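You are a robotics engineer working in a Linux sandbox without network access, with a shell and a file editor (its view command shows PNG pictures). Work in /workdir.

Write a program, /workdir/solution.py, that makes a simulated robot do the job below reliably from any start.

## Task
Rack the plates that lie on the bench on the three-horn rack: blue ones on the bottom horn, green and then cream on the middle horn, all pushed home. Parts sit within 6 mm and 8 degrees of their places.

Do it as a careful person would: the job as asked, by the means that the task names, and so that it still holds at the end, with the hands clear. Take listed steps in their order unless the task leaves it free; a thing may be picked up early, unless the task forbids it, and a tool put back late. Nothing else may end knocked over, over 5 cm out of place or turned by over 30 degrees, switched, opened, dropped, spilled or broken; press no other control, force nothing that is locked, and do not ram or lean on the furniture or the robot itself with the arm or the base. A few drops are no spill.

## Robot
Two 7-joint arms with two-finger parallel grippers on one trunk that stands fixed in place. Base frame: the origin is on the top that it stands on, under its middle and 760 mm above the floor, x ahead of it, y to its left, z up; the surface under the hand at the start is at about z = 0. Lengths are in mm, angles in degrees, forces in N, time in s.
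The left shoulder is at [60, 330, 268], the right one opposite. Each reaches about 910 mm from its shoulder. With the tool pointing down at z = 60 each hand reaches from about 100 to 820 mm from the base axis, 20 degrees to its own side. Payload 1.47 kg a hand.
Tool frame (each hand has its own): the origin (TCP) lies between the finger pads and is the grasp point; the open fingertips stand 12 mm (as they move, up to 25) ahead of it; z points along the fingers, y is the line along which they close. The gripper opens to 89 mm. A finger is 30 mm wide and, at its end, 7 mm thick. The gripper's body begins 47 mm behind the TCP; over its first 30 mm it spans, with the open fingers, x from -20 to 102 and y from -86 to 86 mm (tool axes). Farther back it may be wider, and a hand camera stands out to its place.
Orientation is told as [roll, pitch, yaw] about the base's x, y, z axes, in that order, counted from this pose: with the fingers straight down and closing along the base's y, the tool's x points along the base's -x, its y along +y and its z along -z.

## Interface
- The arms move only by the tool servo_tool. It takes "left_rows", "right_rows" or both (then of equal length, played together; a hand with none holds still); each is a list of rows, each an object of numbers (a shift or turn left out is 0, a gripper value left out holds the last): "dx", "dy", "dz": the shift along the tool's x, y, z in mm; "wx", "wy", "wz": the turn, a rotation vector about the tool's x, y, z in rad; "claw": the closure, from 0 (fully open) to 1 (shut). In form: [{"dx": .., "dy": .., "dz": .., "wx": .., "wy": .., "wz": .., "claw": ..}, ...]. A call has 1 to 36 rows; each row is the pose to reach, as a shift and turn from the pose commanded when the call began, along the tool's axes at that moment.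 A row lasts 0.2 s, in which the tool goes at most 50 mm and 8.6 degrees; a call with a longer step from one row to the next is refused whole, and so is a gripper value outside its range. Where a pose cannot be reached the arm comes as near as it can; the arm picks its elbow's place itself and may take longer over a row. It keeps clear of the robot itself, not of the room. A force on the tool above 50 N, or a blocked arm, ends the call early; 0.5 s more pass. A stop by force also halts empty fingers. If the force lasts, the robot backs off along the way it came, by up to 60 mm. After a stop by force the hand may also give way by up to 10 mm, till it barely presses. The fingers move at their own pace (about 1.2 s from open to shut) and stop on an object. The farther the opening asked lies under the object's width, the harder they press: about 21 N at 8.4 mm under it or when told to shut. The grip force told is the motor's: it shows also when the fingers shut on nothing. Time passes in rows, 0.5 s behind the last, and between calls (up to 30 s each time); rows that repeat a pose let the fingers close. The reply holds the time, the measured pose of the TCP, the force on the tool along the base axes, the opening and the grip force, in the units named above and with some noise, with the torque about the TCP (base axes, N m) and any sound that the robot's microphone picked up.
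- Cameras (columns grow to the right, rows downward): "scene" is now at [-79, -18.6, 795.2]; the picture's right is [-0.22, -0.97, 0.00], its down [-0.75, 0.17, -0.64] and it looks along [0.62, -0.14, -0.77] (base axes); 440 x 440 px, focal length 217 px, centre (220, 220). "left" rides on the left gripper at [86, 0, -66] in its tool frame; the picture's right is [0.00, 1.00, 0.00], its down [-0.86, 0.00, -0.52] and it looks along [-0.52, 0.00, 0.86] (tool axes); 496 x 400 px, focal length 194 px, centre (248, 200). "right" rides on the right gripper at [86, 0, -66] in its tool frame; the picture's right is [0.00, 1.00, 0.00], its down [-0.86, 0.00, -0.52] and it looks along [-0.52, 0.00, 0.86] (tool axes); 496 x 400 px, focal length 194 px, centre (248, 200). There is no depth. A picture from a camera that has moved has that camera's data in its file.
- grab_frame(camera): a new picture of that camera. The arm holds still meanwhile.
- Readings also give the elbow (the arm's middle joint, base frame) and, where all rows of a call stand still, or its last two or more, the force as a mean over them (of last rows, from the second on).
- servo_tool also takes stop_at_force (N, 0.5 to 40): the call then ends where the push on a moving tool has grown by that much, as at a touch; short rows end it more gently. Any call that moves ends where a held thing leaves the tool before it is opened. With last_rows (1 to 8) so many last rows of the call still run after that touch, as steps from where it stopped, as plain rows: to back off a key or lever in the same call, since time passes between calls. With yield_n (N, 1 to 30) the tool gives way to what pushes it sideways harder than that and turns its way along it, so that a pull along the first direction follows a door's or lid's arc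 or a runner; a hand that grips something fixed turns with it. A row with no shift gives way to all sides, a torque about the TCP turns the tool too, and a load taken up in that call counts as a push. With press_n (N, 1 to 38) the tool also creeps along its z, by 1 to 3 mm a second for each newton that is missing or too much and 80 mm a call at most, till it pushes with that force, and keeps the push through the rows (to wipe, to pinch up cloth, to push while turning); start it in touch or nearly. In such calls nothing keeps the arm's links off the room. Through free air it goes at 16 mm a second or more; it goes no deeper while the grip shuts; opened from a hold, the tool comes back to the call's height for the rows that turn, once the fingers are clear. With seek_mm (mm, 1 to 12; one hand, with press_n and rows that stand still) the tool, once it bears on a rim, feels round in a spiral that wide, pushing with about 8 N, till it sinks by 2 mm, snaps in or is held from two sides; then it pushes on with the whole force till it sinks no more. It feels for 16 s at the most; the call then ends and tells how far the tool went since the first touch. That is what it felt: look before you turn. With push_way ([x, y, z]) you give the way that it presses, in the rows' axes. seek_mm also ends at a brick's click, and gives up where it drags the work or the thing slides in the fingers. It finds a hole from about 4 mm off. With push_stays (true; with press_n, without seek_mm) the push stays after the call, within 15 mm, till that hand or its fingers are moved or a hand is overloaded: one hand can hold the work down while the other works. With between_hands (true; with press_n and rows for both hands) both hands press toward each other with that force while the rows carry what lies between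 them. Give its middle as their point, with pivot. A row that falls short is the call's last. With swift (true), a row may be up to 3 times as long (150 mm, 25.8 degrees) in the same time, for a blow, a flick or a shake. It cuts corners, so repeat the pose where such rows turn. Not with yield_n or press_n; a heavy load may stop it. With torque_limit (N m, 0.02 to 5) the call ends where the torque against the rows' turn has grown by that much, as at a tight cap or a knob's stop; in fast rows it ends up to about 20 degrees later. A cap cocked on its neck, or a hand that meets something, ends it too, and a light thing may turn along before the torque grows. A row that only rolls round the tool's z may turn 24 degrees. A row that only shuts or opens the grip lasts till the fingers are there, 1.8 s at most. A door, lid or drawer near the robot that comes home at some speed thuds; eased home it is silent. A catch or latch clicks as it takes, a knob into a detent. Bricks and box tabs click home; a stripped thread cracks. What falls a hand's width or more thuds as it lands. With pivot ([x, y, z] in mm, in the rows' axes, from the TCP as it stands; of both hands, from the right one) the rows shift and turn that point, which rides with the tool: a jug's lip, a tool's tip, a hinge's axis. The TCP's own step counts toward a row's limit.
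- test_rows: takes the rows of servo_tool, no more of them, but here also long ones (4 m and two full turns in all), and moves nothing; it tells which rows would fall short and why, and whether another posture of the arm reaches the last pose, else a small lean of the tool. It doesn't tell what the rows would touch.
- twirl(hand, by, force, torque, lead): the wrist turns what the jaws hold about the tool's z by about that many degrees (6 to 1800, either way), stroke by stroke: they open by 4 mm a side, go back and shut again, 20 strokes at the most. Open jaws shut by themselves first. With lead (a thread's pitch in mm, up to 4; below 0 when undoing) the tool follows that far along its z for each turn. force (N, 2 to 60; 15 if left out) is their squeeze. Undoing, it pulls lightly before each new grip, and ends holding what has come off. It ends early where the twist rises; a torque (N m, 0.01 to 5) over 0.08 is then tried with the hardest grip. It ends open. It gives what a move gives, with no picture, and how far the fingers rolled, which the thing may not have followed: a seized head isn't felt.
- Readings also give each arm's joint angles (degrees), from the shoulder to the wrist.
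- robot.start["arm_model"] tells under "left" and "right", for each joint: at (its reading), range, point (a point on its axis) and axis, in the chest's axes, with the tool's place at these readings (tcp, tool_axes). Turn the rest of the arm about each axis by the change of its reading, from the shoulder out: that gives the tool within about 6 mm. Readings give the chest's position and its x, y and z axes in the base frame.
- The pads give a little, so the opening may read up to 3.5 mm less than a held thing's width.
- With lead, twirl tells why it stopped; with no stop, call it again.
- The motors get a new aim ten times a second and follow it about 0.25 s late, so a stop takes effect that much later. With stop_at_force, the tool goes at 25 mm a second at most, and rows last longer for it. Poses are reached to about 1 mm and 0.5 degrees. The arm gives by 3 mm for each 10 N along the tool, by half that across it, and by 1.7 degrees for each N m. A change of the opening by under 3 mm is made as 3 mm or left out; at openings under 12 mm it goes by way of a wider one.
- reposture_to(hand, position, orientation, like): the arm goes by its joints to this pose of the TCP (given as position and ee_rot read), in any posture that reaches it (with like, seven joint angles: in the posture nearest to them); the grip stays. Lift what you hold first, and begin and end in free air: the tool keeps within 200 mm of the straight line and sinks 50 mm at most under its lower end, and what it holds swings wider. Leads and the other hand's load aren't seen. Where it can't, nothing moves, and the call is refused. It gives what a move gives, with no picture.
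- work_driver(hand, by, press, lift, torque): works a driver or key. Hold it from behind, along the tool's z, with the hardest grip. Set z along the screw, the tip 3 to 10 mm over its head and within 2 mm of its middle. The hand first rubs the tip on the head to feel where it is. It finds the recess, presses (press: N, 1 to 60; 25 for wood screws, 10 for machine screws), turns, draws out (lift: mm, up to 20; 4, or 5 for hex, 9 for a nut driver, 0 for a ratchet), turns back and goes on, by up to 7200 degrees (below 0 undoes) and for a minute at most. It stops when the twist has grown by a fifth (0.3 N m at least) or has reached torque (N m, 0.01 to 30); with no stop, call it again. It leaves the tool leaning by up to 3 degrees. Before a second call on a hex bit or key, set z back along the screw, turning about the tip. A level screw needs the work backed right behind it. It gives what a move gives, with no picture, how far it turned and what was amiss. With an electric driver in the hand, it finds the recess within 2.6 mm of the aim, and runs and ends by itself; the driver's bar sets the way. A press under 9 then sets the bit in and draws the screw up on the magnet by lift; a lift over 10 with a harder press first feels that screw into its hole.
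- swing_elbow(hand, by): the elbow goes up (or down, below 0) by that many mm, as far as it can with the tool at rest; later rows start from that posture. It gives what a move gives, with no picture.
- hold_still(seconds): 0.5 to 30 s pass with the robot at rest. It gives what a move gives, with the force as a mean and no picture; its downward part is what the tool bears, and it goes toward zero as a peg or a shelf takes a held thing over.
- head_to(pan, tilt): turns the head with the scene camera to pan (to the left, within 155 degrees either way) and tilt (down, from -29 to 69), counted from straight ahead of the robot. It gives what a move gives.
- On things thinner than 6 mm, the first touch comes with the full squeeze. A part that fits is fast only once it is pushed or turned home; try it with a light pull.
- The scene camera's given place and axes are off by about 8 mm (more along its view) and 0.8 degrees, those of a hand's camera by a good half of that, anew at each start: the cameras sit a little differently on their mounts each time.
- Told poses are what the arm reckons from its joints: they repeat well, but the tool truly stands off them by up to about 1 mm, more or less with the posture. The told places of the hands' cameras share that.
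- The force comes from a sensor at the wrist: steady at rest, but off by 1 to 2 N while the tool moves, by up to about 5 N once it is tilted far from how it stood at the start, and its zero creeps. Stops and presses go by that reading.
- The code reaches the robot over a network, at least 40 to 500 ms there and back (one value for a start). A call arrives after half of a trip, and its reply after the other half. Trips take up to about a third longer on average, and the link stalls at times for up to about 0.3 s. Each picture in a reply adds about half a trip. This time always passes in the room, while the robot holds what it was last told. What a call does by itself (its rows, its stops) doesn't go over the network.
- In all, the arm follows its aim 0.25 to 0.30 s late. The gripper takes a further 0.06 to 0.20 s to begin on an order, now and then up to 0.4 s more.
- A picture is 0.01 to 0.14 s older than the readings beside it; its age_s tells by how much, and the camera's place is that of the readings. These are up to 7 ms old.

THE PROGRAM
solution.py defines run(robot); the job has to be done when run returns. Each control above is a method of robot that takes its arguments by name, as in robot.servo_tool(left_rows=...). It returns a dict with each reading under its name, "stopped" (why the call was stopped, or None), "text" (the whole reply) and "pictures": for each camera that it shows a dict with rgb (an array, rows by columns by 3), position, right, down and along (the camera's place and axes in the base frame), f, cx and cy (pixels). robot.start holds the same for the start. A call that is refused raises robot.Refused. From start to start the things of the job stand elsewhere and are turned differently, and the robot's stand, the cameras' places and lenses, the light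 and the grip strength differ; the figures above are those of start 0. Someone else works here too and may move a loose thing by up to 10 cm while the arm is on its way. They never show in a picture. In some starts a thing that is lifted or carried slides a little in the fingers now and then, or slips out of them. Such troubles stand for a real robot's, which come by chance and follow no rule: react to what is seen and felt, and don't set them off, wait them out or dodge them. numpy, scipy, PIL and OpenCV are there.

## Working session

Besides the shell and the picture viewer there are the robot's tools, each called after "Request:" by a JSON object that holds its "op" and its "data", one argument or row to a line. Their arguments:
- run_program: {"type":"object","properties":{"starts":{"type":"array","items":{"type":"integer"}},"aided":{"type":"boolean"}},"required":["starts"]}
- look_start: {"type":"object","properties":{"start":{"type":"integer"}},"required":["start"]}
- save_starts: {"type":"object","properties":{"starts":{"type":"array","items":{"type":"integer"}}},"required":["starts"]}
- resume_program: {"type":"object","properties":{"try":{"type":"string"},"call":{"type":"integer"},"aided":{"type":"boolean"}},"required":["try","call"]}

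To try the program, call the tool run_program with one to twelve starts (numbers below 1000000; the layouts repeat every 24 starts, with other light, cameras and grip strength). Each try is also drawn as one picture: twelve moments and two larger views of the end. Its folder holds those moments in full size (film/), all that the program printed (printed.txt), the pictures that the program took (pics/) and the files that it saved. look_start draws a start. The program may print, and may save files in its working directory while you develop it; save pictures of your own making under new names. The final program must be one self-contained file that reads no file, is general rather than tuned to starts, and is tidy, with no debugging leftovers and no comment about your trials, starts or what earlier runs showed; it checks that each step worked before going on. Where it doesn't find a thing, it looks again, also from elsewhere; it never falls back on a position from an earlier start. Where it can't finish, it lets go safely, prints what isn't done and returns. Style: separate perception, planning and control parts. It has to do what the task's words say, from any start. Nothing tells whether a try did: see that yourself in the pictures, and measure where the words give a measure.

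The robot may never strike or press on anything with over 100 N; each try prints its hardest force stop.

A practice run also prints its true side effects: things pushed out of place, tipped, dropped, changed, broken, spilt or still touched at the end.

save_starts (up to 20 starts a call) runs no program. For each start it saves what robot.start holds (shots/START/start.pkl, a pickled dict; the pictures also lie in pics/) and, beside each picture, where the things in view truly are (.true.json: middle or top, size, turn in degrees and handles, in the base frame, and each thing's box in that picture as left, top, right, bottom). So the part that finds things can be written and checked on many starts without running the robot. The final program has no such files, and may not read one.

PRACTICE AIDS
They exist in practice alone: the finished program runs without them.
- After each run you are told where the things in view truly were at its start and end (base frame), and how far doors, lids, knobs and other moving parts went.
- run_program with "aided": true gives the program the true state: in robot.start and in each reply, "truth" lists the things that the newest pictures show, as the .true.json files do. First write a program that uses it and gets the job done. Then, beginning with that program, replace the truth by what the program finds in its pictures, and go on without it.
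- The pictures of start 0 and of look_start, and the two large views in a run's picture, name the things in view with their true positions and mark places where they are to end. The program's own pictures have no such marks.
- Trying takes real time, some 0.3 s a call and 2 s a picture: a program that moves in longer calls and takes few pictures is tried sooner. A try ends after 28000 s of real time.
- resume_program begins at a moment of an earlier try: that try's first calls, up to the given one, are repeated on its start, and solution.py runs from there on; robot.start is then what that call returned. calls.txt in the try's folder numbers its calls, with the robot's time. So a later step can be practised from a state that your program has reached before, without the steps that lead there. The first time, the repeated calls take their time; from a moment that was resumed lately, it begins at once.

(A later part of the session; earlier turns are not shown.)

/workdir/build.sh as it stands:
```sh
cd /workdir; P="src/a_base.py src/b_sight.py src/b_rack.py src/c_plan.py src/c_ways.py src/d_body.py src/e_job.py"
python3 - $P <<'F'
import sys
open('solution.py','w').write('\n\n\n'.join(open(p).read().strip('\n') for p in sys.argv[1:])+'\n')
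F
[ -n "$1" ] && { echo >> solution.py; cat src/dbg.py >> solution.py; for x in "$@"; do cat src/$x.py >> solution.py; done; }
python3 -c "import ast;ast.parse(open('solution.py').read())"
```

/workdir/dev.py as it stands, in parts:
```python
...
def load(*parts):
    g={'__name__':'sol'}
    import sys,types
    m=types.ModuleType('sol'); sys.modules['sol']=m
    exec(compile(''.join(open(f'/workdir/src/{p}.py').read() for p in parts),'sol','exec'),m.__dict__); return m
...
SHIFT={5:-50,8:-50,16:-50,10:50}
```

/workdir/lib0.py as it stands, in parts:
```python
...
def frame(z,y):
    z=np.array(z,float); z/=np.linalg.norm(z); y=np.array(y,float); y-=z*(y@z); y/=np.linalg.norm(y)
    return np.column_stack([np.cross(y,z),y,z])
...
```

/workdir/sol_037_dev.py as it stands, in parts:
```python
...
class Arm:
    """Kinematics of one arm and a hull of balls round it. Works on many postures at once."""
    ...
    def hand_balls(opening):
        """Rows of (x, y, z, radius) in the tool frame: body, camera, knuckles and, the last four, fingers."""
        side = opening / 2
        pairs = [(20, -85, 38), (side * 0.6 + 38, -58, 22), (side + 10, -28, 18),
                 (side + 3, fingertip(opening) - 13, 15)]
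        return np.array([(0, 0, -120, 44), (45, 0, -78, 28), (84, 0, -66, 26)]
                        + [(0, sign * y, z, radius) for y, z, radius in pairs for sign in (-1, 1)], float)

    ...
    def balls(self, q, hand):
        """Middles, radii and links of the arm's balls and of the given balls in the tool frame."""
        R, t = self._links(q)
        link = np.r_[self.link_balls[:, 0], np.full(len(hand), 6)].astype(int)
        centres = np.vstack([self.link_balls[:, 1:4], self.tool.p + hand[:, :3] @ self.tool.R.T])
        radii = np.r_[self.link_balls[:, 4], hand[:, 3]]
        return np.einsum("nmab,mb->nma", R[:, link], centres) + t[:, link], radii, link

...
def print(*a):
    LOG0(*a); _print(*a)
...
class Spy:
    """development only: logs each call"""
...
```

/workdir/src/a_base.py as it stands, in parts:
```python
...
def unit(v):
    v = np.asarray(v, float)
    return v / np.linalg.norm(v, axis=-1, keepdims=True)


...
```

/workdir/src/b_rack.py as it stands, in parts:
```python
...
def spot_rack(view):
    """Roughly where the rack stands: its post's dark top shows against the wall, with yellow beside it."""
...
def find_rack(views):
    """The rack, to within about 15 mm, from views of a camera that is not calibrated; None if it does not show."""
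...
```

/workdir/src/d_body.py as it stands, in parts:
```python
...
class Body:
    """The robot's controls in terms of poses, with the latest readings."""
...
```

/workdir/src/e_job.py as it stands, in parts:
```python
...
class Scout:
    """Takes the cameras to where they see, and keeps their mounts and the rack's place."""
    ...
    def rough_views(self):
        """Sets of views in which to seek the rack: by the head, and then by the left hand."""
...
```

```bash
cd /workdir && cat runs/038_start1008/calls.log | cut -c1-220; ls runs/038_start1008/pics; cat runs/038_start1001/calls.log | cut -c1-220; ls runs/038_start1001/pics; python3 ana.py 038_start1002 038_start1000
```

```text
plan 0
  #1 repos l t1.8 p[311.9,0.4,512.1] e[-5.8,11.0,42.5] F[-0.4,0.0,0.6] T[0.02,-0.07,0.01] g88.9/0.1 q[40,-8,4,80,12,102,-89]  
  #2 repos l t3.5 p[306.4,-18.0,547.3] e[6.2,24.1,87.4] F[-0.5,0.0,1.3] T[0.08,-0.09,0.03] g88.9/0.1 q[36,-10,4,79,24,99,-48]  
  #3 repos l t5.3 p[305.2,-28.9,592.7] e[31.7,20.6,135.1] F[-0.6,0.4,1.9] T[0.11,-0.12,0.06] g88.9/0.1 q[37,-11,-1,79,34,96,-6]  
  #4 repos l t7.0 p[307.0,-31.8,646.1] e[50.0,-4.8,170.6] F[-0.3,0.7,2.7] T[0.23,-0.09,0.06] g88.9/0.0 q[39,-12,-6,78,45,92,36]  
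  #5 repos l t8.8 p[310.6,-24.1,705.8] e[52.8,-41.8,-165.1] F[-0.4,0.8,3.8] T[0.45,-0.13,0.09] g88.9/0.0 q[36,-13,-8,78,57,89,78]  
  #6 repos l t10.6 p[316.1,-3.5,767.4] e[0.5,-76.0,-100.4] F[0.4,1.2,3.9] T[0.51,-0.08,0.02] g88.9/0.0 q[38,-15,-13,77,68,85,120]  
  #7 hold_ r t11.8 p[339.4,-421.7,473.2] e[0.0,-0.1,0.0] F[0.1,-0.1,-0.1] T[0.02,0.02,0.0] g88.9/0.0 q[-56,-32,22,101,12,108,146]  
  #8 grab_frame {'camera': 'left'}
Trying again: the rack is not to be seen.
  #9 repos l t13.3 p[315.1,-3.2,767.5] e[0.6,-76.0,-100.5] F[0.0,1.1,4.1] T[0.55,-0.1,0.04] g88.9/0.0 q[38,-15,-13,78,68,85,120]  
  #10 hold_ r t14.5 p[339.4,-421.7,473.2] e[0.0,-0.1,0.0] F[0.1,0.1,-0.1] T[-0.01,0.02,0.0] g88.9/0.0 q[-56,-32,22,101,12,108,146]  
  #11 grab_frame {'camera': 'left'}
Trying again: the rack is not to be seen.
  #12 repos l t16.0 p[315.1,-3.2,767.5] e[0.6,-76.0,-100.5] F[0.2,1.0,3.9] T[0.53,-0.09,0.01] g88.9/0.1 q[38,-15,-13,78,68,85,120]  
  #13 hold_ r t17.2 p[339.4,-421.7,473.2] e[0.0,-0.1,0.0] F[0.1,0.0,0.0] T[-0.01,0.01,0.0] g88.9/0.2 q[-56,-32,22,101,12,108,146]  
  #14 grab_frame {'camera': 'left'}
  #15 hold_ r t19.4 p[339.4,-421.7,473.2] e[0.0,-0.1,0.0] F[-0.1,0.0,-0.2] T[0.0,-0.01,0.0] g88.9/0.0 q[-56,-32,22,101,12,108,146]  
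  #16 repos l t21.2 p[411.0,33.2,625.8] e[36.7,-40.6,-134.6] F[0.3,-0.2,2.6] T[0.33,0.06,-0.02] g88.9/0.0 q[33,-14,-11,86,44,83,85]  
  #17 repos l t22.8 p[475.8,119.7,503.7] e[28.2,-4.4,-148.8] F[0.4,-0.7,1.2] T[0.19,0.1,0.01] g88.9/0.1 q[30,-13,-11,94,19,80,51]  
  #18 repos l t24.4 p[510.2,230.2,419.3] e[0.2,12.9,179.8] F[0.7,-0.7,-0.5] T[0.11,0.09,0.03] g88.9/0.0 q[28,-12,-12,102,-6,78,16]  
  #19 repos r t26.2 p[386.5,-435.9,463.1] e[-2.6,-1.5,45.1] F[-0.1,0.3,-0.2] T[-0.04,0.0,0.0] g88.9/0.0 q[-52,-26,22,100,10,100,106]  
  #20 repos r t28.0 p[433.9,-443.5,451.2] e[-5.9,1.2,90.3] F[-0.1,0.5,-0.1] T[-0.08,0.0,0.0] g88.9/0.1 q[-48,-20,23,99,9,93,64]  
  #21 repos r t29.8 p[482.7,-445.8,436.0] e[-5.8,7.3,134.8] F[0.1,0.0,-0.1] T[-0.02,0.03,-0.01] g88.9/0.0 q[-45,-14,24,98,8,85,23]  
  #22 repos r t31.6 p[530.2,-440.0,419.4] e[0.1,13.0,-180.0] F[0.0,0.5,0.1] T[-0.07,0.02,-0.01] g88.9/0.1 q[-39,-8,22,98,7,78,-18]  
Racked 0 blue, 0 green, 0 cream.
Not done: the rack is not to be seen.
Not done: no blue plate was racked.
Not done: no green plate was racked.
Not done: no cream plate was racked.
000_left.json
000_left.png
000_right.json
000_right.png
000_scene.json
000_scene.png
010_left.json
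010_left.png
013_left.json
013_left.png
017_left.json
017_left.png
plan 2
  #1 repos l t1.7 p[432.7,-10.3,520.1] e[-6.7,7.7,40.4] F[-0.1,0.0,0.1] T[0.0,-0.02,-0.02] g88.9/0.0 q[34,16,6,47,8,111,-97]  
  #2 repos l t3.4 p[402.1,-30.0,556.1] e[1.1,21.8,83.2] F[-0.2,0.3,0.4] T[-0.02,-0.05,-0.01] g88.9/0.1 q[33,10,4,54,19,105,-53]  
  #3 repos l t5.0 p[374.1,-42.3,600.3] e[25.9,22.8,131.2] F[0.0,0.4,0.4] T[-0.02,-0.01,-0.04] g88.9/0.1 q[32,4,2,59,31,100,-10]  
  #4 repos l t6.7 p[350.2,-44.2,651.2] e[47.2,-0.1,169.4] F[-0.2,0.7,0.6] T[0.0,-0.03,-0.01] g88.9/0.0 q[30,-2,1,65,44,95,33]  
  #5 repos l t8.4 p[329.2,-31.7,707.7] e[52.3,-37.9,-164.8] F[0.0,0.8,0.6] T[0.03,-0.03,-0.04] g88.9/0.1 q[36,-9,-8,72,56,90,76]  
  #6 repos l t10.1 p[315.7,-3.0,767.6] e[-0.9,-75.9,-99.0] F[0.3,1.1,0.4] T[0.03,-0.01,-0.08] g88.9/0.0 q[38,-15,-13,77,67,85,120]  
  #7 hold_ r t11.1 p[291.8,-260.4,450.6] e[-0.1,0.1,0.0] F[0.0,-0.1,0.0] T[0.01,-0.01,-0.01] g88.9/0.0 q[44,-41,-14,112,-9,107,-149]  
  #8 grab_frame {'camera': 'left'}
Trying again: the rack is not to be seen.
  #9 repos l t12.3 p[315.7,-3.4,767.3] e[-0.5,-75.9,-99.5] F[0.3,1.1,0.5] T[0.04,-0.01,-0.08] g88.9/0.2 q[38,-15,-13,77,67,85,120]  
  #10 hold_ r t13.4 p[291.8,-260.4,450.6] e[-0.1,0.1,0.0] F[0.0,0.0,0.0] T[0.01,0.0,0.0] g88.9/0.0 q[44,-41,-14,112,-9,107,-149]  
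  #11 grab_frame {'camera': 'left'}
Trying again: the rack is not to be seen.
  #12 repos l t14.5 p[315.7,-3.4,767.3] e[-0.5,-75.9,-99.5] F[0.2,0.9,0.4] T[0.04,-0.01,-0.07] g88.9/0.1 q[38,-15,-13,77,67,85,120]  
  #13 hold_ r t15.6 p[291.8,-260.4,450.6] e[-0.1,0.1,0.0] F[0.0,-0.1,0.0] T[0.0,0.0,-0.01] g88.9/0.1 q[44,-41,-14,112,-9,107,-149]  
  #14 grab_frame {'camera': 'left'}
  #15 hold_ r t17.4 p[291.8,-260.4,450.6] e[-0.1,0.1,0.0] F[0.0,0.0,0.0] T[0.01,0.01,-0.01] g88.9/0.1 q[44,-41,-14,112,-9,107,-149]  
  #16 repos l t18.9 p[412.2,33.5,624.1] e[36.3,-40.8,-134.2] F[-0.2,0.5,0.4] T[0.0,-0.04,-0.03] g88.9/0.1 q[33,-14,-12,86,43,83,85]  
  #17 repos l t20.4 p[475.7,119.5,503.8] e[28.3,-4.5,-148.8] F[-0.4,0.2,0.6] T[0.02,-0.05,-0.01] g88.9/0.1 q[30,-13,-11,94,19,80,51]  
  #18 repos l t21.9 p[510.6,230.5,420.0] e[0.2,13.1,-179.9] F[0.3,-0.1,0.1] T[0.03,0.03,0.0] g88.9/0.1 q[28,-12,-12,102,-6,78,17]  
  #19 repos r t23.6 p[380.7,-284.4,445.3] e[4.0,2.0,-59.4] F[0.0,0.2,0.0] T[-0.02,0.0,-0.01] g88.9/0.2 q[35,-30,-19,108,-7,98,-103]  
  #20 repos r t25.4 p[464.8,-344.4,434.2] e[4.4,7.3,-119.4] F[0.1,0.2,0.0] T[-0.03,0.0,-0.03] g88.9/0.1 q[27,-19,-25,102,-4,88,-57]  
  #21 repos r t27.2 p[529.8,-440.6,419.9] e[-0.1,13.3,179.9] F[0.0,0.1,-0.1] T[-0.03,0.01,-0.03] g88.9/0.0 q[19,-9,-30,98,-2,77,-11]  
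Racked 0 blue, 0 green, 0 cream.
Not done: the rack is not to be seen.
Not done: no blue plate was racked.
Not done: no green plate was racked.
Not done: no cream plate was racked.
000_left.json
000_left.png
000_right.json
000_right.png
000_scene.json
000_scene.png
010_left.json
010_left.png
013_left.json
013_left.png
017_left.json
017_left.png
== runs/038_start1000
  rack ['[ 331.7 -613.2    0. ] -0.19 ', '[ 326.6 -601.7    0. ] -0.19 ', '[ 327.6 -599.     0. ] 0.59 ']
  held 22 mean [ 0.2  0.6 -1.5] max [0.7 2.6 4.9]
  hover 21 max [2.3 3.8 0. ]
  push ['b 121.0>112.1/26.3', 'b 92.4>92.5/11.9', 'b 72.9>73.5/13.2', 'g 151.0>142.4/18.7', 'g 126.7>126.8/6.8', 'g 111.2>111.3/7.5', 'g 95.8>96.1/7.3', 'c 82.8>83.5/4.7', 'c 69.9>69.9/4.1', 'c 56.9>57.6/4.9', 'c 44.0>44.8/4.7']
   @@ FAULT ('upright', 'blue') 2
   @@ FAULT ('upright', 'green') 1
   Starting over: the left hand does not hold the plate.
   @@ FAULT ('upright', 'cream') 1
        ! ['heard: thud']
   Starting over: the left hand does not hold the plate.
     #786 servo21 l t1633.2 p[453.9,-18.5,130.4] e[31.1,0.2,-179.9] F[0.8,1.0,0.3] T[-0.08,0.1,-0.07] g20.7/1.6 q[16,11,21,128,45,30,-2]  STOP row 9 (left hand): the held thing left the tool; the commanded p
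        ! ['stopped in row 9 (left hand): the held thing left the tool; the commanded pose is now the measured one']
   Starting over: the left hand does not hold the plate.
   Racked 3 blue, 4 green, 4 cream.
  aims +++++++++++
  faces ['blue -0.3', 'green -1.2', 'cream -3.0']
== runs/038_start1002
  rack ['[ 380.1 -607.6    0. ] -0.47 ', '[ 375.5 -603.     0. ] -0.63 ', '[ 375.3 -600.     0. ] 0.27 ']
  held 22 mean [-0.3 -0.9 -1.7] max [1.2 2.2 7.3]
  hover 25 max [1.1 1.3 0. ]
  push ['b 121.0>110.5/22.2', 'b 90.8>90.9/12.9', 'b 71.3>71.6/12.9', 'g 151.0>141./19.9', 'g 125.2>125.7/7.6', 'g 109.8>110.2/7.8', 'g 94.3>94.5/6.6', 'c 81.4>82./4.9', 'c 68.4>69.4/4.9', 'c 55.5>56.3/4.6', 'c 42.5>42.6/4.3']
   @@ FAULT ('flat', 'blue') 1
   Starting over: the left hand does not hold the plate.
     #104 servo12 r t173.3 p[498.5,89.2,36.8] e[-0.6,-0.4,-81.3] F[-1.8,-0.4,-15.1] T[-0.07,-0.97,-0.04] g74.0/27.7 q[43,40,1,92,-1,48,-55] {'stop_at_force': 33.6} STOP row 12 (right hand): the force on the tool changed by as much as
   Starting over: the plate came down on something.
     #125 servo12 r t226.4 p[431.9,137.7,35.5] e[2.3,0.4,-171.4] F[0.4,-0.2,-17.1] T[0.92,0.21,-0.01] g73.6/27.7 q[55,39,-4,94,0,48,43] {'stop_at_force': 33.6} STOP row 12 (right hand): the force on the tool changed by as much as
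   Starting over: the plate came down on something.
   @@ FAULT ('flat', 'green') 1
   Starting over: the left hand does not hold the plate.
   @@ FAULT ('flat', 'cream') 2
   Starting over: the left hand does not hold the plate.
     #902 servo12 r t1823.8 p[420.5,-155.3,29.1] e[1.1,0.0,-96.0] F[1.0,-0.4,-2.7] T[-0.01,0.21,-0.02] g46.8/27.8 q[64,12,-36,144,15,26,-69] {'stop_at_force': 18.9} STOP row 12 (right hand): the force on the tool changed by as much a
   Racked 3 blue, 4 green, 4 cream.
  aims +++++++++++
  faces ['blue -0.1', 'green -0.4', 'cream -3.0']
```

```bash
cd /workdir && python3 -c "
import cv2,numpy as np
a=cv2.imread('runs/038_start1008/pics/010_left.png'); f=sorted(__import__('glob').glob('runs/038_start1001/pics/*_left.png'))[1]; b=cv2.imread(f)
cv2.imwrite('/tmp/a.png',cv2.resize(np.hstack([a,b]),None,fx=1.5,fy=1.5))"; grep '@@ survey' runs/038_start1002/calls.log | cut -c1-260 | head -12; sed -n '/#8[0-9] /,/#135 /p' runs/038_start1002/calls.log | cut -c1-190 | grep -v repos | head -70
```

```text
@@ survey False [('c', 674, -367), ('g', 482, 179), ('b', 479, -500), ('g', 693, -539), ('g', 692, 162), ('b', 473, -271), ('c', 690, -4), ('g', 691, -179), ('c', 497, -703), ('b', 480, -46), ('c', 700, -718)]
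@@ survey False [('c', 674, -367), ('b', 478, -500), ('g', 482, 179), ('g', 693, -539), ('g', 692, 162), ('b', 474, -271), ('c', 690, -5), ('g', 691, -178), ('c', 497, -702), ('c', 700, -718), ('b', 465, -39)]
@@ survey False [('c', 673, -367), ('b', 478, -500), ('g', 482, 179), ('g', 693, -539), ('g', 692, 162), ('b', 475, -270), ('c', 690, -4), ('g', 691, -178), ('c', 497, -702), ('b', 465, -39), ('c', 700, -718)]
@@ survey False [('c', 674, -367), ('b', 480, -500), ('g', 482, 179), ('g', 693, -538), ('g', 692, 162), ('b', 475, -270), ('c', 690, -4), ('g', 691, -178), ('c', 497, -702), ('b', 466, -39), ('c', 700, -718)]
@@ survey False [('c', 674, -367), ('b', 479, -500), ('g', 482, 179), ('g', 693, -539), ('g', 692, 161), ('b', 475, -270), ('c', 690, -5), ('g', 691, -179), ('c', 497, -703), ('c', 700, -718)]
@@ survey False [('c', 674, -367), ('g', 482, 179), ('b', 479, -500), ('g', 693, -539), ('g', 692, 162), ('c', 690, -4), ('g', 691, -179), ('c', 497, -703), ('c', 700, -718), ('b', 440, -67)]
@@ survey False [('c', 674, -367), ('g', 482, 179), ('b', 479, -500), ('g', 693, -539), ('g', 692, 161), ('c', 690, -5), ('g', 691, -179), ('c', 497, -702), ('c', 700, -718)]
@@ survey False [('c', 674, -367), ('g', 482, 179), ('g', 693, -539), ('g', 692, 161), ('c', 690, -5), ('g', 691, -179), ('c', 497, -702), ('c', 700, -719), ('b', 439, -69)]
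@@ survey False [('c', 674, -367), ('g', 482, 179), ('g', 693, -539), ('g', 692, 162), ('c', 690, -5), ('g', 691, -178), ('c', 497, -702), ('c', 700, -718)]
@@ survey True [('c', 674, -367), ('g', 482, 179), ('g', 693, -539), ('g', 692, 162), ('g', 692, -178), ('c', 690, -4), ('c', 497, -702), ('c', 700, -718)]
@@ survey False [('c', 673, -367), ('g', 482, 179), ('g', 693, -539), ('g', 692, 161), ('c', 690, -5), ('g', 691, -178), ('c', 497, -702), ('c', 700, -718)]
@@ survey False [('c', 674, -367), ('g', 693, -539), ('g', 692, 161), ('c', 690, -5), ('g', 691, -178), ('c', 497, -702), ('g', 459, -34), ('c', 700, -718)]
  #80 grab_frame {'camera': 'left'}
@@ hover left blue [479.9 -46.1] True offset [ 0.3 -0.2  0. ]
  #81 servo6 l t118.4 p[509.5,4.4,50.9] e[-0.3,0.0,149.7] F[-0.5,0.0,0.2] T[0.0,-0.07,0.0] g88.8/0.0 q[25,30,12,108,-9,43,12]  
  #82 servo11 l t121.4 p[508.7,4.2,19.2] e[0.0,0.3,150.2] F[-0.2,-0.1,0.1] T[0.02,-0.03,0.0] g88.8/0.2 q[25,34,12,108,-10,39,13] {'stop_at_force': 5.5} 
  #83 servo2 l t123.6 p[508.9,3.9,19.6] e[0.3,0.3,150.2] F[-1.9,-2.7,0.5] T[1.42,-1.03,0.3] g74.0/27.5 q[25,34,12,108,-10,39,13]  
  #84 servo7 l t125.9 p[507.2,5.4,85.9] e[-1.4,-0.4,149.8] F[-0.6,0.1,-19.2] T[0.95,-0.66,-0.01] g74.0/27.2 q[25,26,13,107,-9,48,12]  
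  #85 servo8 l t129.3 p[462.4,15.7,101.4] e[0.7,-1.0,179.8] F[0.0,0.0,-19.4] T[1.15,-0.01,0.0] g74.0/28.0 q[28,18,11,117,-3,46,39]  
@@ FAULT ('flat', 'blue') 1
  #86 servo2 l t131.9 p[461.6,16.5,101.3] e[1.1,-0.5,-179.8] F[0.1,-0.2,0.5] T[0.03,0.01,0.0] g88.8/0.1 q[27,17,11,118,-3,45,40]  
  #87 hold_ r t134.7 p[530.0,-440.2,420.0] e[0.0,12.8,-179.9] F[0.1,0.3,-0.5] T[-0.05,0.0,-0.01] g88.8/0.1 q[7,-8,-19,97,0,78,-13]  
  #88 servo2 l t137.1 p[461.3,16.1,101.3] e[1.1,-0.5,-179.8] F[-0.2,-0.2,0.5] T[0.03,-0.03,0.0] g0.0/21.5 q[28,17,11,118,-3,45,40]  
Starting over: the left hand does not hold the plate.
  #89 hold_ r t138.9 p[530.0,-440.2,420.0] e[0.0,12.8,-179.9] F[0.1,0.3,-0.5] T[-0.05,-0.01,-0.01] g88.8/0.0 q[7,-8,-19,97,0,78,-13]  
  #90 servo8 l t141.3 p[462.2,17.8,181.6] e[1.1,-0.5,-179.8] F[-0.4,0.2,0.1] T[-0.04,-0.07,0.0] g0.0/21.2 q[27,10,11,113,-1,57,38]  
  #92 servo2 l t145.2 p[510.4,230.1,420.4] e[0.0,13.2,180.0] F[0.2,0.1,-0.3] T[-0.01,0.0,-0.02] g88.8/0.0 q[14,-12,0,102,-3,77,14]  
  #93 grab_frame {'camera': 'left'}
  #94 grab_frame {'camera': 'right'}
@@ survey False [('c', 674, -367), ('b', 478, -500), ('g', 482, 179), ('g', 693, -539), ('g', 692, 162), ('b', 474, -271), ('c', 690, -5), ('g', 691, -178), ('c', 497, -702), ('c', 700, -718
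  #96 servo2 r t152.3 p[509.2,-325.8,149.0] e[-0.1,-0.1,-120.1] F[0.3,0.5,-0.2] T[-0.07,0.05,0.0] g88.8/0.0 q[13,2,-13,128,1,50,-60]  
  #97 grab_frame {'camera': 'right'}
@@ hover right blue [ 473.6 -271.4] True offset [ 1.1 -1.3  0. ]
  #98 servo6 r t154.9 p[524.5,-301.8,50.5] e[-0.1,-0.1,-120.1] F[0.1,0.1,-0.4] T[-0.02,0.04,0.0] g88.8/0.1 q[14,16,-10,129,5,35,-60]  
  #99 servo11 r t157.9 p[525.3,-301.7,19.7] e[0.1,0.3,-119.6] F[0.2,0.3,0.0] T[-0.06,0.03,0.0] g88.8/0.1 q[15,21,-11,130,8,30,-63] {'stop_at_force': 5.5} 
  #100 servo2 r t160.2 p[524.8,-301.8,19.2] e[0.3,0.3,-119.8] F[3.3,-0.9,-0.5] T[0.6,1.32,0.23] g74.0/28.5 q[15,21,-11,130,8,30,-63]  
  #101 servo6 r t162.2 p[524.4,-301.7,63.0] e[0.5,-0.2,-119.8] F[0.1,0.3,-19.5] T[-0.61,-0.89,0.02] g74.0/27.1 q[16,14,-12,130,4,36,-60]  
  #102 servo12 r t166.6 p[674.0,-72.8,65.7] e[-0.8,0.4,-102.1] F[0.0,0.4,-19.9] T[-0.31,-1.1,0.0] g74.0/27.4 q[24,49,-2,71,3,60,-57]  
  #103 servo11 r t169.8 p[496.6,89.1,63.4] e[-0.2,-0.3,-81.1] F[0.1,0.4,-20.0] T[0.11,-1.11,0.01] g74.0/27.2 q[44,37,0,93,0,50,-55]  
  #104 servo12 r t173.3 p[498.5,89.2,36.8] e[-0.6,-0.4,-81.3] F[-1.8,-0.4,-15.1] T[-0.07,-0.97,-0.04] g74.0/27.7 q[43,40,1,92,-1,48,-55] {'stop_at_force': 33.6} STOP row 12 (right hand): the
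Starting over: the plate came down on something.
  #105 hold_ r t175.0 p[498.3,89.4,36.9] e[-0.5,-0.2,-80.9] F[-2.2,-1.3,-14.5] T[-0.09,-0.95,-0.02] g74.0/27.6 q[43,40,1,93,-1,48,-55]  
  #106 servo4 r t177.5 p[496.4,90.0,59.2] e[0.5,-0.1,-80.9] F[0.0,0.4,-20.0] T[0.12,-1.11,0.0] g74.0/27.9 q[43,37,1,94,-1,49,-54]  
  #107 servo15 r t182.1 p[671.7,-72.8,63.2] e[-0.2,0.2,-102.0] F[0.2,0.3,-19.8] T[-0.3,-1.08,0.0] g74.0/27.7 q[25,49,-4,73,4,59,-57]  
  #108 servo16 r t186.9 p[523.7,-301.5,62.9] e[0.1,0.1,-120.1] F[0.1,0.1,-19.5] T[-0.6,-0.93,0.0] g74.0/26.7 q[19,15,-15,129,6,36,-61]  
  #109 servo11 r t189.9 p[526.3,-301.1,20.1] e[-0.1,0.6,-119.9] F[-0.9,-0.3,-16.7] T[-0.26,-0.91,0.12] g74.0/26.9 q[17,21,-13,129,10,30,-64] {'stop_at_force': 33.6} 
  #110 servo2 r t192.3 p[525.7,-301.0,18.4] e[0.3,0.3,-120.0] F[0.4,0.3,-0.1] T[-0.05,0.06,0.01] g88.8/0.0 q[17,21,-13,130,10,30,-64]  
  #111 servo8 r t194.7 p[524.7,-301.4,98.4] e[0.3,0.3,-120.0] F[0.3,0.2,-0.4] T[-0.03,0.05,0.0] g88.8/0.1 q[19,10,-15,128,4,42,-60]  
  #113 grab_frame {'camera': 'left'}
  #114 grab_frame {'camera': 'right'}
@@ survey False [('c', 673, -367), ('b', 478, -500), ('g', 482, 179), ('g', 693, -539), ('g', 692, 162), ('b', 475, -270), ('c', 690, -4), ('g', 691, -178), ('c', 497, -702), ('b', 465, -39)
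  #117 servo2 r t204.9 p[549.6,-417.9,148.5] e[0.1,-0.2,120.0] F[0.2,0.4,-0.3] T[-0.07,0.03,0.0] g88.8/0.1 q[20,12,-31,118,8,52,44]  
  #118 grab_frame {'camera': 'right'}
@@ hover right blue [ 478.2 -499.9] True offset [ 0.2 -0.8  0. ]
  #119 servo7 r t207.7 p[528.5,-471.8,51.1] e[0.1,0.2,120.0] F[0.1,0.2,-0.2] T[-0.03,0.02,0.0] g88.8/0.0 q[12,22,-29,124,17,38,31]  
  #120 servo11 r t210.7 p[528.8,-471.2,19.5] e[-0.3,0.1,120.1] F[0.3,0.0,-0.2] T[0.01,0.05,0.0] g88.8/0.2 q[9,26,-26,124,21,34,28] {'stop_at_force': 5.5} 
  #121 servo2 r t212.6 p[528.3,-471.9,19.6] e[-0.1,0.2,120.0] F[-2.8,-0.2,0.4] T[0.44,-1.24,0.09] g73.6/27.8 q[10,26,-26,124,20,34,29]  
  #122 servo6 r t214.8 p[528.1,-471.3,62.6] e[-0.8,-0.2,120.0] F[0.6,0.2,-19.8] T[0.5,-0.96,0.01] g73.6/27.2 q[11,20,-29,124,16,39,31]  
  #123 servo12 r t218.1 p[644.3,-211.0,59.5] e[0.8,-0.5,149.1] F[0.4,-0.5,-19.8] T[0.98,-0.59,0.04] g73.6/27.2 q[25,37,-16,95,12,51,35]  
  #124 servo16 r t222.9 p[429.9,137.2,66.1] e[0.2,-0.2,-170.8] F[0.3,0.2,-20.1] T[1.09,0.22,0.01] g73.6/27.6 q[54,35,-3,96,2,50,41]  
  #125 servo12 r t226.4 p[431.9,137.7,35.5] e[2.3,0.4,-171.4] F[0.4,-0.2,-17.1] T[0.92,0.21,-0.01] g73.6/27.7 q[55,39,-4,94,0,48,43] {'stop_at_force': 33.6} STOP row 12 (right hand): the for
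Starting over: the plate came down on something.
  #126 hold_ r t228.2 p[431.9,137.4,35.5] e[2.3,0.4,-171.4] F[1.2,0.2,-18.2] T[0.98,0.14,0.08] g73.6/27.9 q[55,39,-4,94,0,48,43]  
  #127 servo4 r t229.8 p[429.9,136.9,61.3] e[0.2,-0.2,-170.9] F[0.3,0.4,-20.1] T[1.09,0.2,0.01] g73.6/27.6 q[54,35,-3,96,2,49,41]  
  #128 servo23 r t236.1 p[646.4,-208.9,60.8] e[-0.3,-0.5,149.4] F[0.1,0.1,-19.9] T[0.96,-0.58,0.0] g73.6/27.8 q[24,37,-14,95,12,50,35]  
  #129 servo17 r t241.1 p[529.1,-472.9,63.6] e[0.1,0.1,120.2] F[0.2,0.2,-19.8] T[0.54,-0.96,0.0] g73.6/27.5 q[10,20,-27,123,14,40,33]  
  #130 servo12 r t244.5 p[529.4,-471.6,19.9] e[0.3,0.1,119.9] F[-0.1,-0.1,-17.9] T[0.3,-0.7,-0.06] g73.6/27.3 q[8,26,-25,123,19,34,30] {'stop_at_force': 33.6} 
  #131 servo2 r t247.0 p[529.2,-470.6,18.3] e[-0.1,0.1,119.9] F[0.3,-0.1,0.0] T[0.02,0.04,-0.01] g88.8/0.0 q[8,26,-24,124,19,34,30]  
  #132 servo8 r t249.4 p[528.4,-471.3,99.2] e[-0.2,0.2,119.9] F[0.1,0.3,-0.4] T[-0.04,0.02,-0.01] g88.8/0.1 q[12,16,-29,123,11,44,35]  
```

View /tmp/a.png

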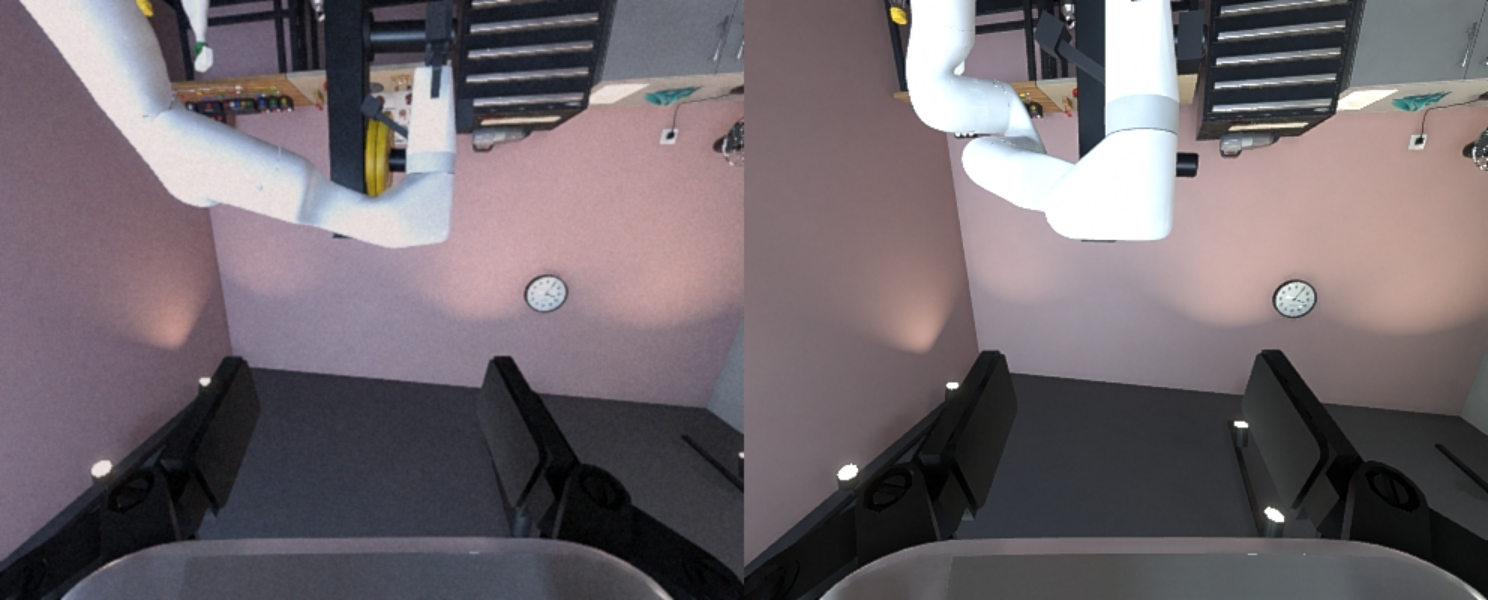

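```bash
cd /workdir && cat t27.py; cat dev.py; ls shots | wc -l; ls shots | tr '\n' ' '
```

```text
from dev import *
import os,sys
from scipy.spatial.transform import Rotation
m=load('a_base','b_sight','b_rack','c_plan','c_ways','d_body','e_job')
class Fake:
    class Refused(Exception): pass
    def __init__(s,start,x):
        s.start=start; s.state=dict(start); s.arms={h:m.Arm(start,h) for h in m.OTHER}; s.true=m.Room(m.Rack(np.array([x,-600]))); s.worst=(1e9,); s.hops=0
    def reposture_to(s,hand,position,orientation,like):
        a=np.array(s.state[hand+'_joint angles']); o=m.OTHER[hand]
        pl=m.Planner(s.arms[hand],s.true,s.arms[o],np.array(s.state[o+'_joint angles']),89,None,10)
        g=pl._gaps(np.linspace(a,like,30))[:,1:]; g0=g[0] if s.hops_of.get(hand,0)==0 else np.full(g.shape[1],99)
        s.hops_of[hand]=1; s.hops+=1
        g=np.where(g<np.minimum(g0-0.5,99),g,99)
        s.worst=min(s.worst,(round(g.min(),1),hand,int(g.min(0).argmin())+1,s.hops))
        r={hand+'_joint angles':like,hand+'_position':position,hand+'_ee_rot':orientation,'stopped':None}; s.state.update(r); return r
    hops_of={}
    def hold_still(s,seconds): return {}
rng=np.random.default_rng(int(sys.argv[1]))
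for s in (list(map(int,sys.argv[2:])) or sorted(map(int,os.listdir('shots')))):
    x=376.5+SHIFT.get(s%24,0)
    r=Fake(pickle.load(open(f'shots/{s}/start.pkl','rb')),x); r.hops_of={}
    b=m.Body(r); sc=m.Scout(b); sc.view=lambda *a,**k:1
    off=rng.normal(0,[6,8]); t=time.time()
    sc.set_rack(m.Rack(np.array([x,-600])+off),12)
    try:
        sc.park(); h=r.hops
        n=[len(sc.views_from(hand,m.CALIBRATION_POSES[hand]+[m.LOOKOUT[hand]])) for hand in m.OTHER]
        n.append(len(sc.views_from('right',m.top_sightings(sc.rack))))
        sc.set_rack(m.Rack(np.array([x,-600])+off/4),4)
        n.append(len(sc.views_from('right',m.horn_sightings(sc.rack))))
        print(s,off,h,n,r.worst,round(time.time()-t,1),flush=True)
    except m.Setback as e: print(s,off,'FAIL',e,flush=True)
import json,glob,pickle,time,cv2,numpy as np
np.set_printoptions(precision=2,suppress=True,linewidth=200)
def load(*parts):
    g={'__name__':'sol'}
    import sys,types
    m=types.ModuleType('sol'); sys.modules['sol']=m
    exec(compile(''.join(open(f'/workdir/src/{p}.py').read() for p in parts),'sol','exec'),m.__dict__); return m
def pic(f):
    c=json.load(open(f.replace('.png','.json'))); c['rgb']=cv2.imread(f)[:,:,::-1]; return c
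NAME={'two':'blue','one-k':'green','half':'cream'}
def truth(s):
    T={}
    for c in ('left','right','scene'):
        for t in json.load(open(f'/workdir/shots/{s%24}/pics/000_{c}.true.json'))['things']:
            for k,n in NAME.items():
                if t['name'].startswith(k): T[tuple(t['centre'])]=n
    return [(n,np.array(c[:2])) for c,n in T.items()]
SHIFT={5:-50,8:-50,16:-50,10:50}
65
0 1 10 1000 1001 1002 1003 1004 1005 1006 1007 1008 1009 1010 1011 1012 1013 1014 1015 1016 1017 1018 1019 1020 1021 1022 1023 1024 1025 1026 1027 1028 1029 1030 1031 1032 1033 1034 1035 1036 1037 1038 1039 104 11 12 13 14 15 16 17 18 19 2 20 21 22 23 3 4 5 6 7 8 9 
```

```bash
cd /workdir && cat > t30.py <<'E'
from dev import *
import os,sys
m=load('a_base','b_sight','b_rack','c_plan','c_ways','d_body','e_job')
def block(eye,tgt,c,r):
    d=m.unit(tgt-eye); t=np.clip((c-eye)@d,0,np.linalg.norm(tgt-eye))
    return (np.linalg.norm(c-eye-t[:,None]*d,axis=1)-r).min()
eyes={'head':[-60,-40,790],'f2':[330,80,700],'f1':[520,60,680],'a':[600,-60,650],'b':[150,150,850],'c':[350,0,900]}
res={k:[] for k in eyes}
for s in sorted(map(int,os.listdir('shots'))):
    st=pickle.load(open(f'shots/{s}/start.pkl','rb')); a=m.Arm(st,'right')
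    c,r,_=a.balls(np.array(st['right_joint angles']),m.Arm.hand_balls(89)); c=c[0]
    top=np.array([376.5+SHIFT.get(s%24,0)-207,-600,750])
    g={k:min(block(np.array(e,float),top+dz*m.Z,c,r) for dz in(-25,15))-37 for k,e in eyes.items()}
    for k in g: res[k].append(g[k])
    if g['head']<30: print(s,st['right_position'],{k:round(v) for k,v in g.items()})
for k in res: print(k,(np.array(res[k])<0).mean().round(2))
E
python3 t30.py
```

```text
1 [440.9, -493.9, 435.9] {'head': 4, 'f2': -26, 'f1': -39, 'a': -47, 'b': 18, 'c': 38}
4 [289.5, -263.8, 446.5] {'head': 24, 'f2': -61, 'f1': -47, 'a': -2, 'b': 14, 'c': 19}
5 [372.0, -447.6, 493.6] {'head': -4, 'f2': -67, 'f1': -72, 'a': -64, 'b': 11, 'c': -9}
6 [281.7, -272.2, 474.3] {'head': 7, 'f2': -65, 'f1': -44, 'a': 0, 'b': -13, 'c': -11}
8 [410.4, -396.9, 461.2] {'head': 14, 'f2': -40, 'f1': -60, 'a': -81, 'b': 31, 'c': 34}
9 [376.5, -448.1, 432.1] {'head': 11, 'f2': -27, 'f1': -39, 'a': -66, 'b': 30, 'c': 29}
10 [299.4, -252.4, 444.8] {'head': 20, 'f2': -58, 'f1': -27, 'a': 18, 'b': 7, 'c': 20}
11 [334.6, -390.8, 505.8] {'head': 12, 'f2': -58, 'f1': -53, 'a': -74, 'b': -35, 'c': -51}
12 [420.8, -500.2, 420.7] {'head': 3, 'f2': -21, 'f1': -26, 'a': -34, 'b': 30, 'c': 42}
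13 [373.2, -438.5, 413.1] {'head': 19, 'f2': -13, 'f1': -29, 'a': -46, 'b': 42, 'c': 45}
14 [406.0, -462.3, 504.4] {'head': -9, 'f2': -66, 'f1': -65, 'a': -52, 'b': 7, 'c': -17}
15 [387.7, -494.6, 456.1] {'head': -3, 'f2': -47, 'f1': -54, 'a': -59, 'b': 12, 'c': 2}
16 [409.3, -517.3, 454.6] {'head': 0, 'f2': -32, 'f1': -51, 'a': -47, 'b': 11, 'c': 27}
17 [291.6, -261.4, 446.2] {'head': 19, 'f2': -57, 'f1': -36, 'a': 12, 'b': 14, 'c': 19}
18 [276.0, -278.2, 463.8] {'head': 10, 'f2': -62, 'f1': -45, 'a': 0, 'b': -10, 'c': -4}
19 [331.9, -385.9, 477.4] {'head': 22, 'f2': -62, 'f1': -54, 'a': -78, 'b': -13, 'c': -24}
21 [367.2, -445.8, 518.4] {'head': -9, 'f2': -65, 'f1': -55, 'a': -50, 'b': -19, 'c': -40}
22 [290.3, -263.0, 503.4] {'head': -8, 'f2': -74, 'f1': -47, 'a': 3, 'b': -21, 'c': -34}
1000 [331.5, -426.9, 428.7] {'head': 28, 'f2': -25, 'f1': -50, 'a': -47, 'b': 32, 'c': 29}
1001 [291.8, -260.4, 450.6] {'head': 16, 'f2': -60, 'f1': -36, 'a': 13, 'b': 11, 'c': 15}
1002 [371.7, -477.2, 465.7] {'head': 0, 'f2': -50, 'f1': -49, 'a': -75, 'b': 2, 'c': -6}
1003 [278.0, -275.8, 489.1] {'head': -3, 'f2': -66, 'f1': -43, 'a': 2, 'b': -26, 'c': -27}
1005 [407.6, -502.0, 436.6] {'head': 0, 'f2': -28, 'f1': -35, 'a': -44, 'b': 30, 'c': 25}
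1008 [339.4, -421.7, 473.2] {'head': 15, 'f2': -50, 'f1': -74, 'a': -65, 'b': -13, 'c': -23}
1009 [280.6, -273.0, 438.2] {'head': 28, 'f2': -51, 'f1': -40, 'a': 0, 'b': 14, 'c': 23}
1010 [268.8, -284.2, 493.3] {'head': -10, 'f2': -67, 'f1': -41, 'a': 2, 'b': -37, 'c': -35}
1011 [278.0, -276.2, 457.2] {'head': 15, 'f2': -61, 'f1': -45, 'a': 0, 'b': -3, 'c': 3}
1012 [277.0, -277.3, 519.4] {'head': -19, 'f2': -64, 'f1': -33, 'a': 11, 'b': -39, 'c': -57}
1013 [328.7, -448.3, 462.9] {'head': 14, 'f2': -53, 'f1': -64, 'a': -68, 'b': 7, 'c': 0}
1014 [344.9, -434.3, 451.7] {'head': 18, 'f2': -40, 'f1': -75, 'a': -53, 'b': 4, 'c': -2}
1016 [365.0, -479.5, 412.9] {'head': 15, 'f2': -16, 'f1': -19, 'a': -41, 'b': 48, 'c': 45}
1017 [408.7, -430.1, 421.8] {'head': 12, 'f2': -23, 'f1': -26, 'a': -62, 'b': 48, 'c': 45}
1018 [371.2, -393.5, 466.8] {'head': 13, 'f2': -56, 'f1': -65, 'a': -80, 'b': -6, 'c': -14}
1019 [385.4, -473.8, 454.9] {'head': -1, 'f2': -46, 'f1': -50, 'a': -73, 'b': 14, 'c': 5}
1020 [278.2, -275.8, 487.7] {'head': -3, 'f2': -66, 'f1': -44, 'a': 2, 'b': -25, 'c': -26}
1021 [292.5, -261.6, 476.0] {'head': 1, 'f2': -65, 'f1': -37, 'a': 12, 'b': -7, 'c': -10}
1022 [412.3, -462.3, 473.8] {'head': -1, 'f2': -50, 'f1': -68, 'a': -60, 'b': 24, 'c': 6}
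1023 [440.9, -482.0, 444.7] {'head': 2, 'f2': -32, 'f1': -44, 'a': -55, 'b': 18, 'c': 34}
1024 [362.0, -440.7, 494.9] {'head': -1, 'f2': -70, 'f1': -62, 'a': -71, 'b': 9, 'c': -14}
1025 [291.1, -262.4, 439.0] {'head': 23, 'f2': -52, 'f1': -35, 'a': 12, 'b': 19, 'c': 25}
1026 [256.5, -296.2, 490.9] {'head': -15, 'f2': -77, 'f1': -34, 'a': 7, 'b': -46, 'c': -36}
1028 [261.9, -291.7, 486.8] {'head': -10, 'f2': -71, 'f1': -36, 'a': 5, 'b': -39, 'c': -31}
1029 [280.1, -273.6, 440.4] {'head': 26, 'f2': -52, 'f1': -41, 'a': 0, 'b': 13, 'c': 21}
1030 [386.9, -404.4, 453.9] {'head': 9, 'f2': -43, 'f1': -61, 'a': -64, 'b': 26, 'c': 21}
1031 [386.2, -448.6, 478.0] {'head': -4, 'f2': -59, 'f1': -57, 'a': -84, 'b': 4, 'c': -9}
1032 [411.0, -413.0, 421.3] {'head': 13, 'f2': -22, 'f1': -25, 'a': -62, 'b': 49, 'c': 48}
1033 [272.2, -281.5, 432.1] {'head': 29, 'f2': -46, 'f1': -33, 'a': 3, 'b': 14, 'c': 25}
1034 [369.6, -401.7, 480.0] {'head': 7, 'f2': -68, 'f1': -76, 'a': -52, 'b': 3, 'c': -9}
1035 [260.5, -292.2, 499.1] {'head': -18, 'f2': -76, 'f1': -34, 'a': 7, 'b': -48, 'c': -42}
1036 [296.7, -255.4, 440.8] {'head': 22, 'f2': -56, 'f1': -37, 'a': 11, 'b': 22, 'c': 26}
1037 [425.0, -508.4, 417.6] {'head': 14, 'f2': -17, 'f1': -26, 'a': -33, 'b': 14, 'c': 55}
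1038 [294.2, -259.1, 517.2] {'head': -13, 'f2': -64, 'f1': -41, 'a': 7, 'b': -31, 'c': -44}
1039 [389.9, -418.4, 419.9] {'head': 16, 'f2': -18, 'f1': -33, 'a': -55, 'b': 46, 'c': 46}
head 0.31
f2 0.97
f1 0.97
a 0.6
b 0.28
c 0.38
```

```bash
cd /workdir && cat > src/x_loc.py <<'E'
def run(robot):
    sc=Scout(Body(Spy(robot)))
    for k,views in enumerate(sc.rough_views()):
        r=spot_rack(views[0]); f=find_rack(views)
        print(k,r and r.frame.p,f and (f.frame.p,round(f.yaw,1)))
        if f: break
E
sh build.sh x_loc; python3 -c "
import pickle
for s in (104,1015,1027,1004,1006,1007,0,2,3,7,20,23):
    st=pickle.load(open(f'shots/{s}/start.pkl','rb')); print(s,st['right_position'],st['left_position'])"
```

```text
104 [98.1, -844.9, 440.5] [318.6, -32.9, 390.2]
1015 [281.3, -272.5, 429.3] [390.9, -19.9, 420.1]
1027 [325.2, -405.1, 414.9] [319.8, 22.6, 469.1]
1004 [324.4, -399.6, 442.2] [319.6, -23.4, 498.0]
1006 [356.9, -365.7, 430.1] [391.2, -0.4, 418.3]
1007 [284.7, -270.1, 416.3] [320.6, 3.2, 481.1]
0 [325.3, -367.0, 440.9] [319.5, -27.6, 389.6]
2 [280.1, -273.3, 426.9] [320.0, -26.0, 390.0]
3 [280.0, -274.0, 421.7] [391.4, -4.4, 390.2]
7 [281.7, -272.5, 422.3] [319.9, -13.5, 482.0]
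20 [262.9, -804.7, 390.3] [319.9, -18.4, 458.0]
23 [282.9, -271.2, 420.5] [319.6, -24.6, 390.0]
```

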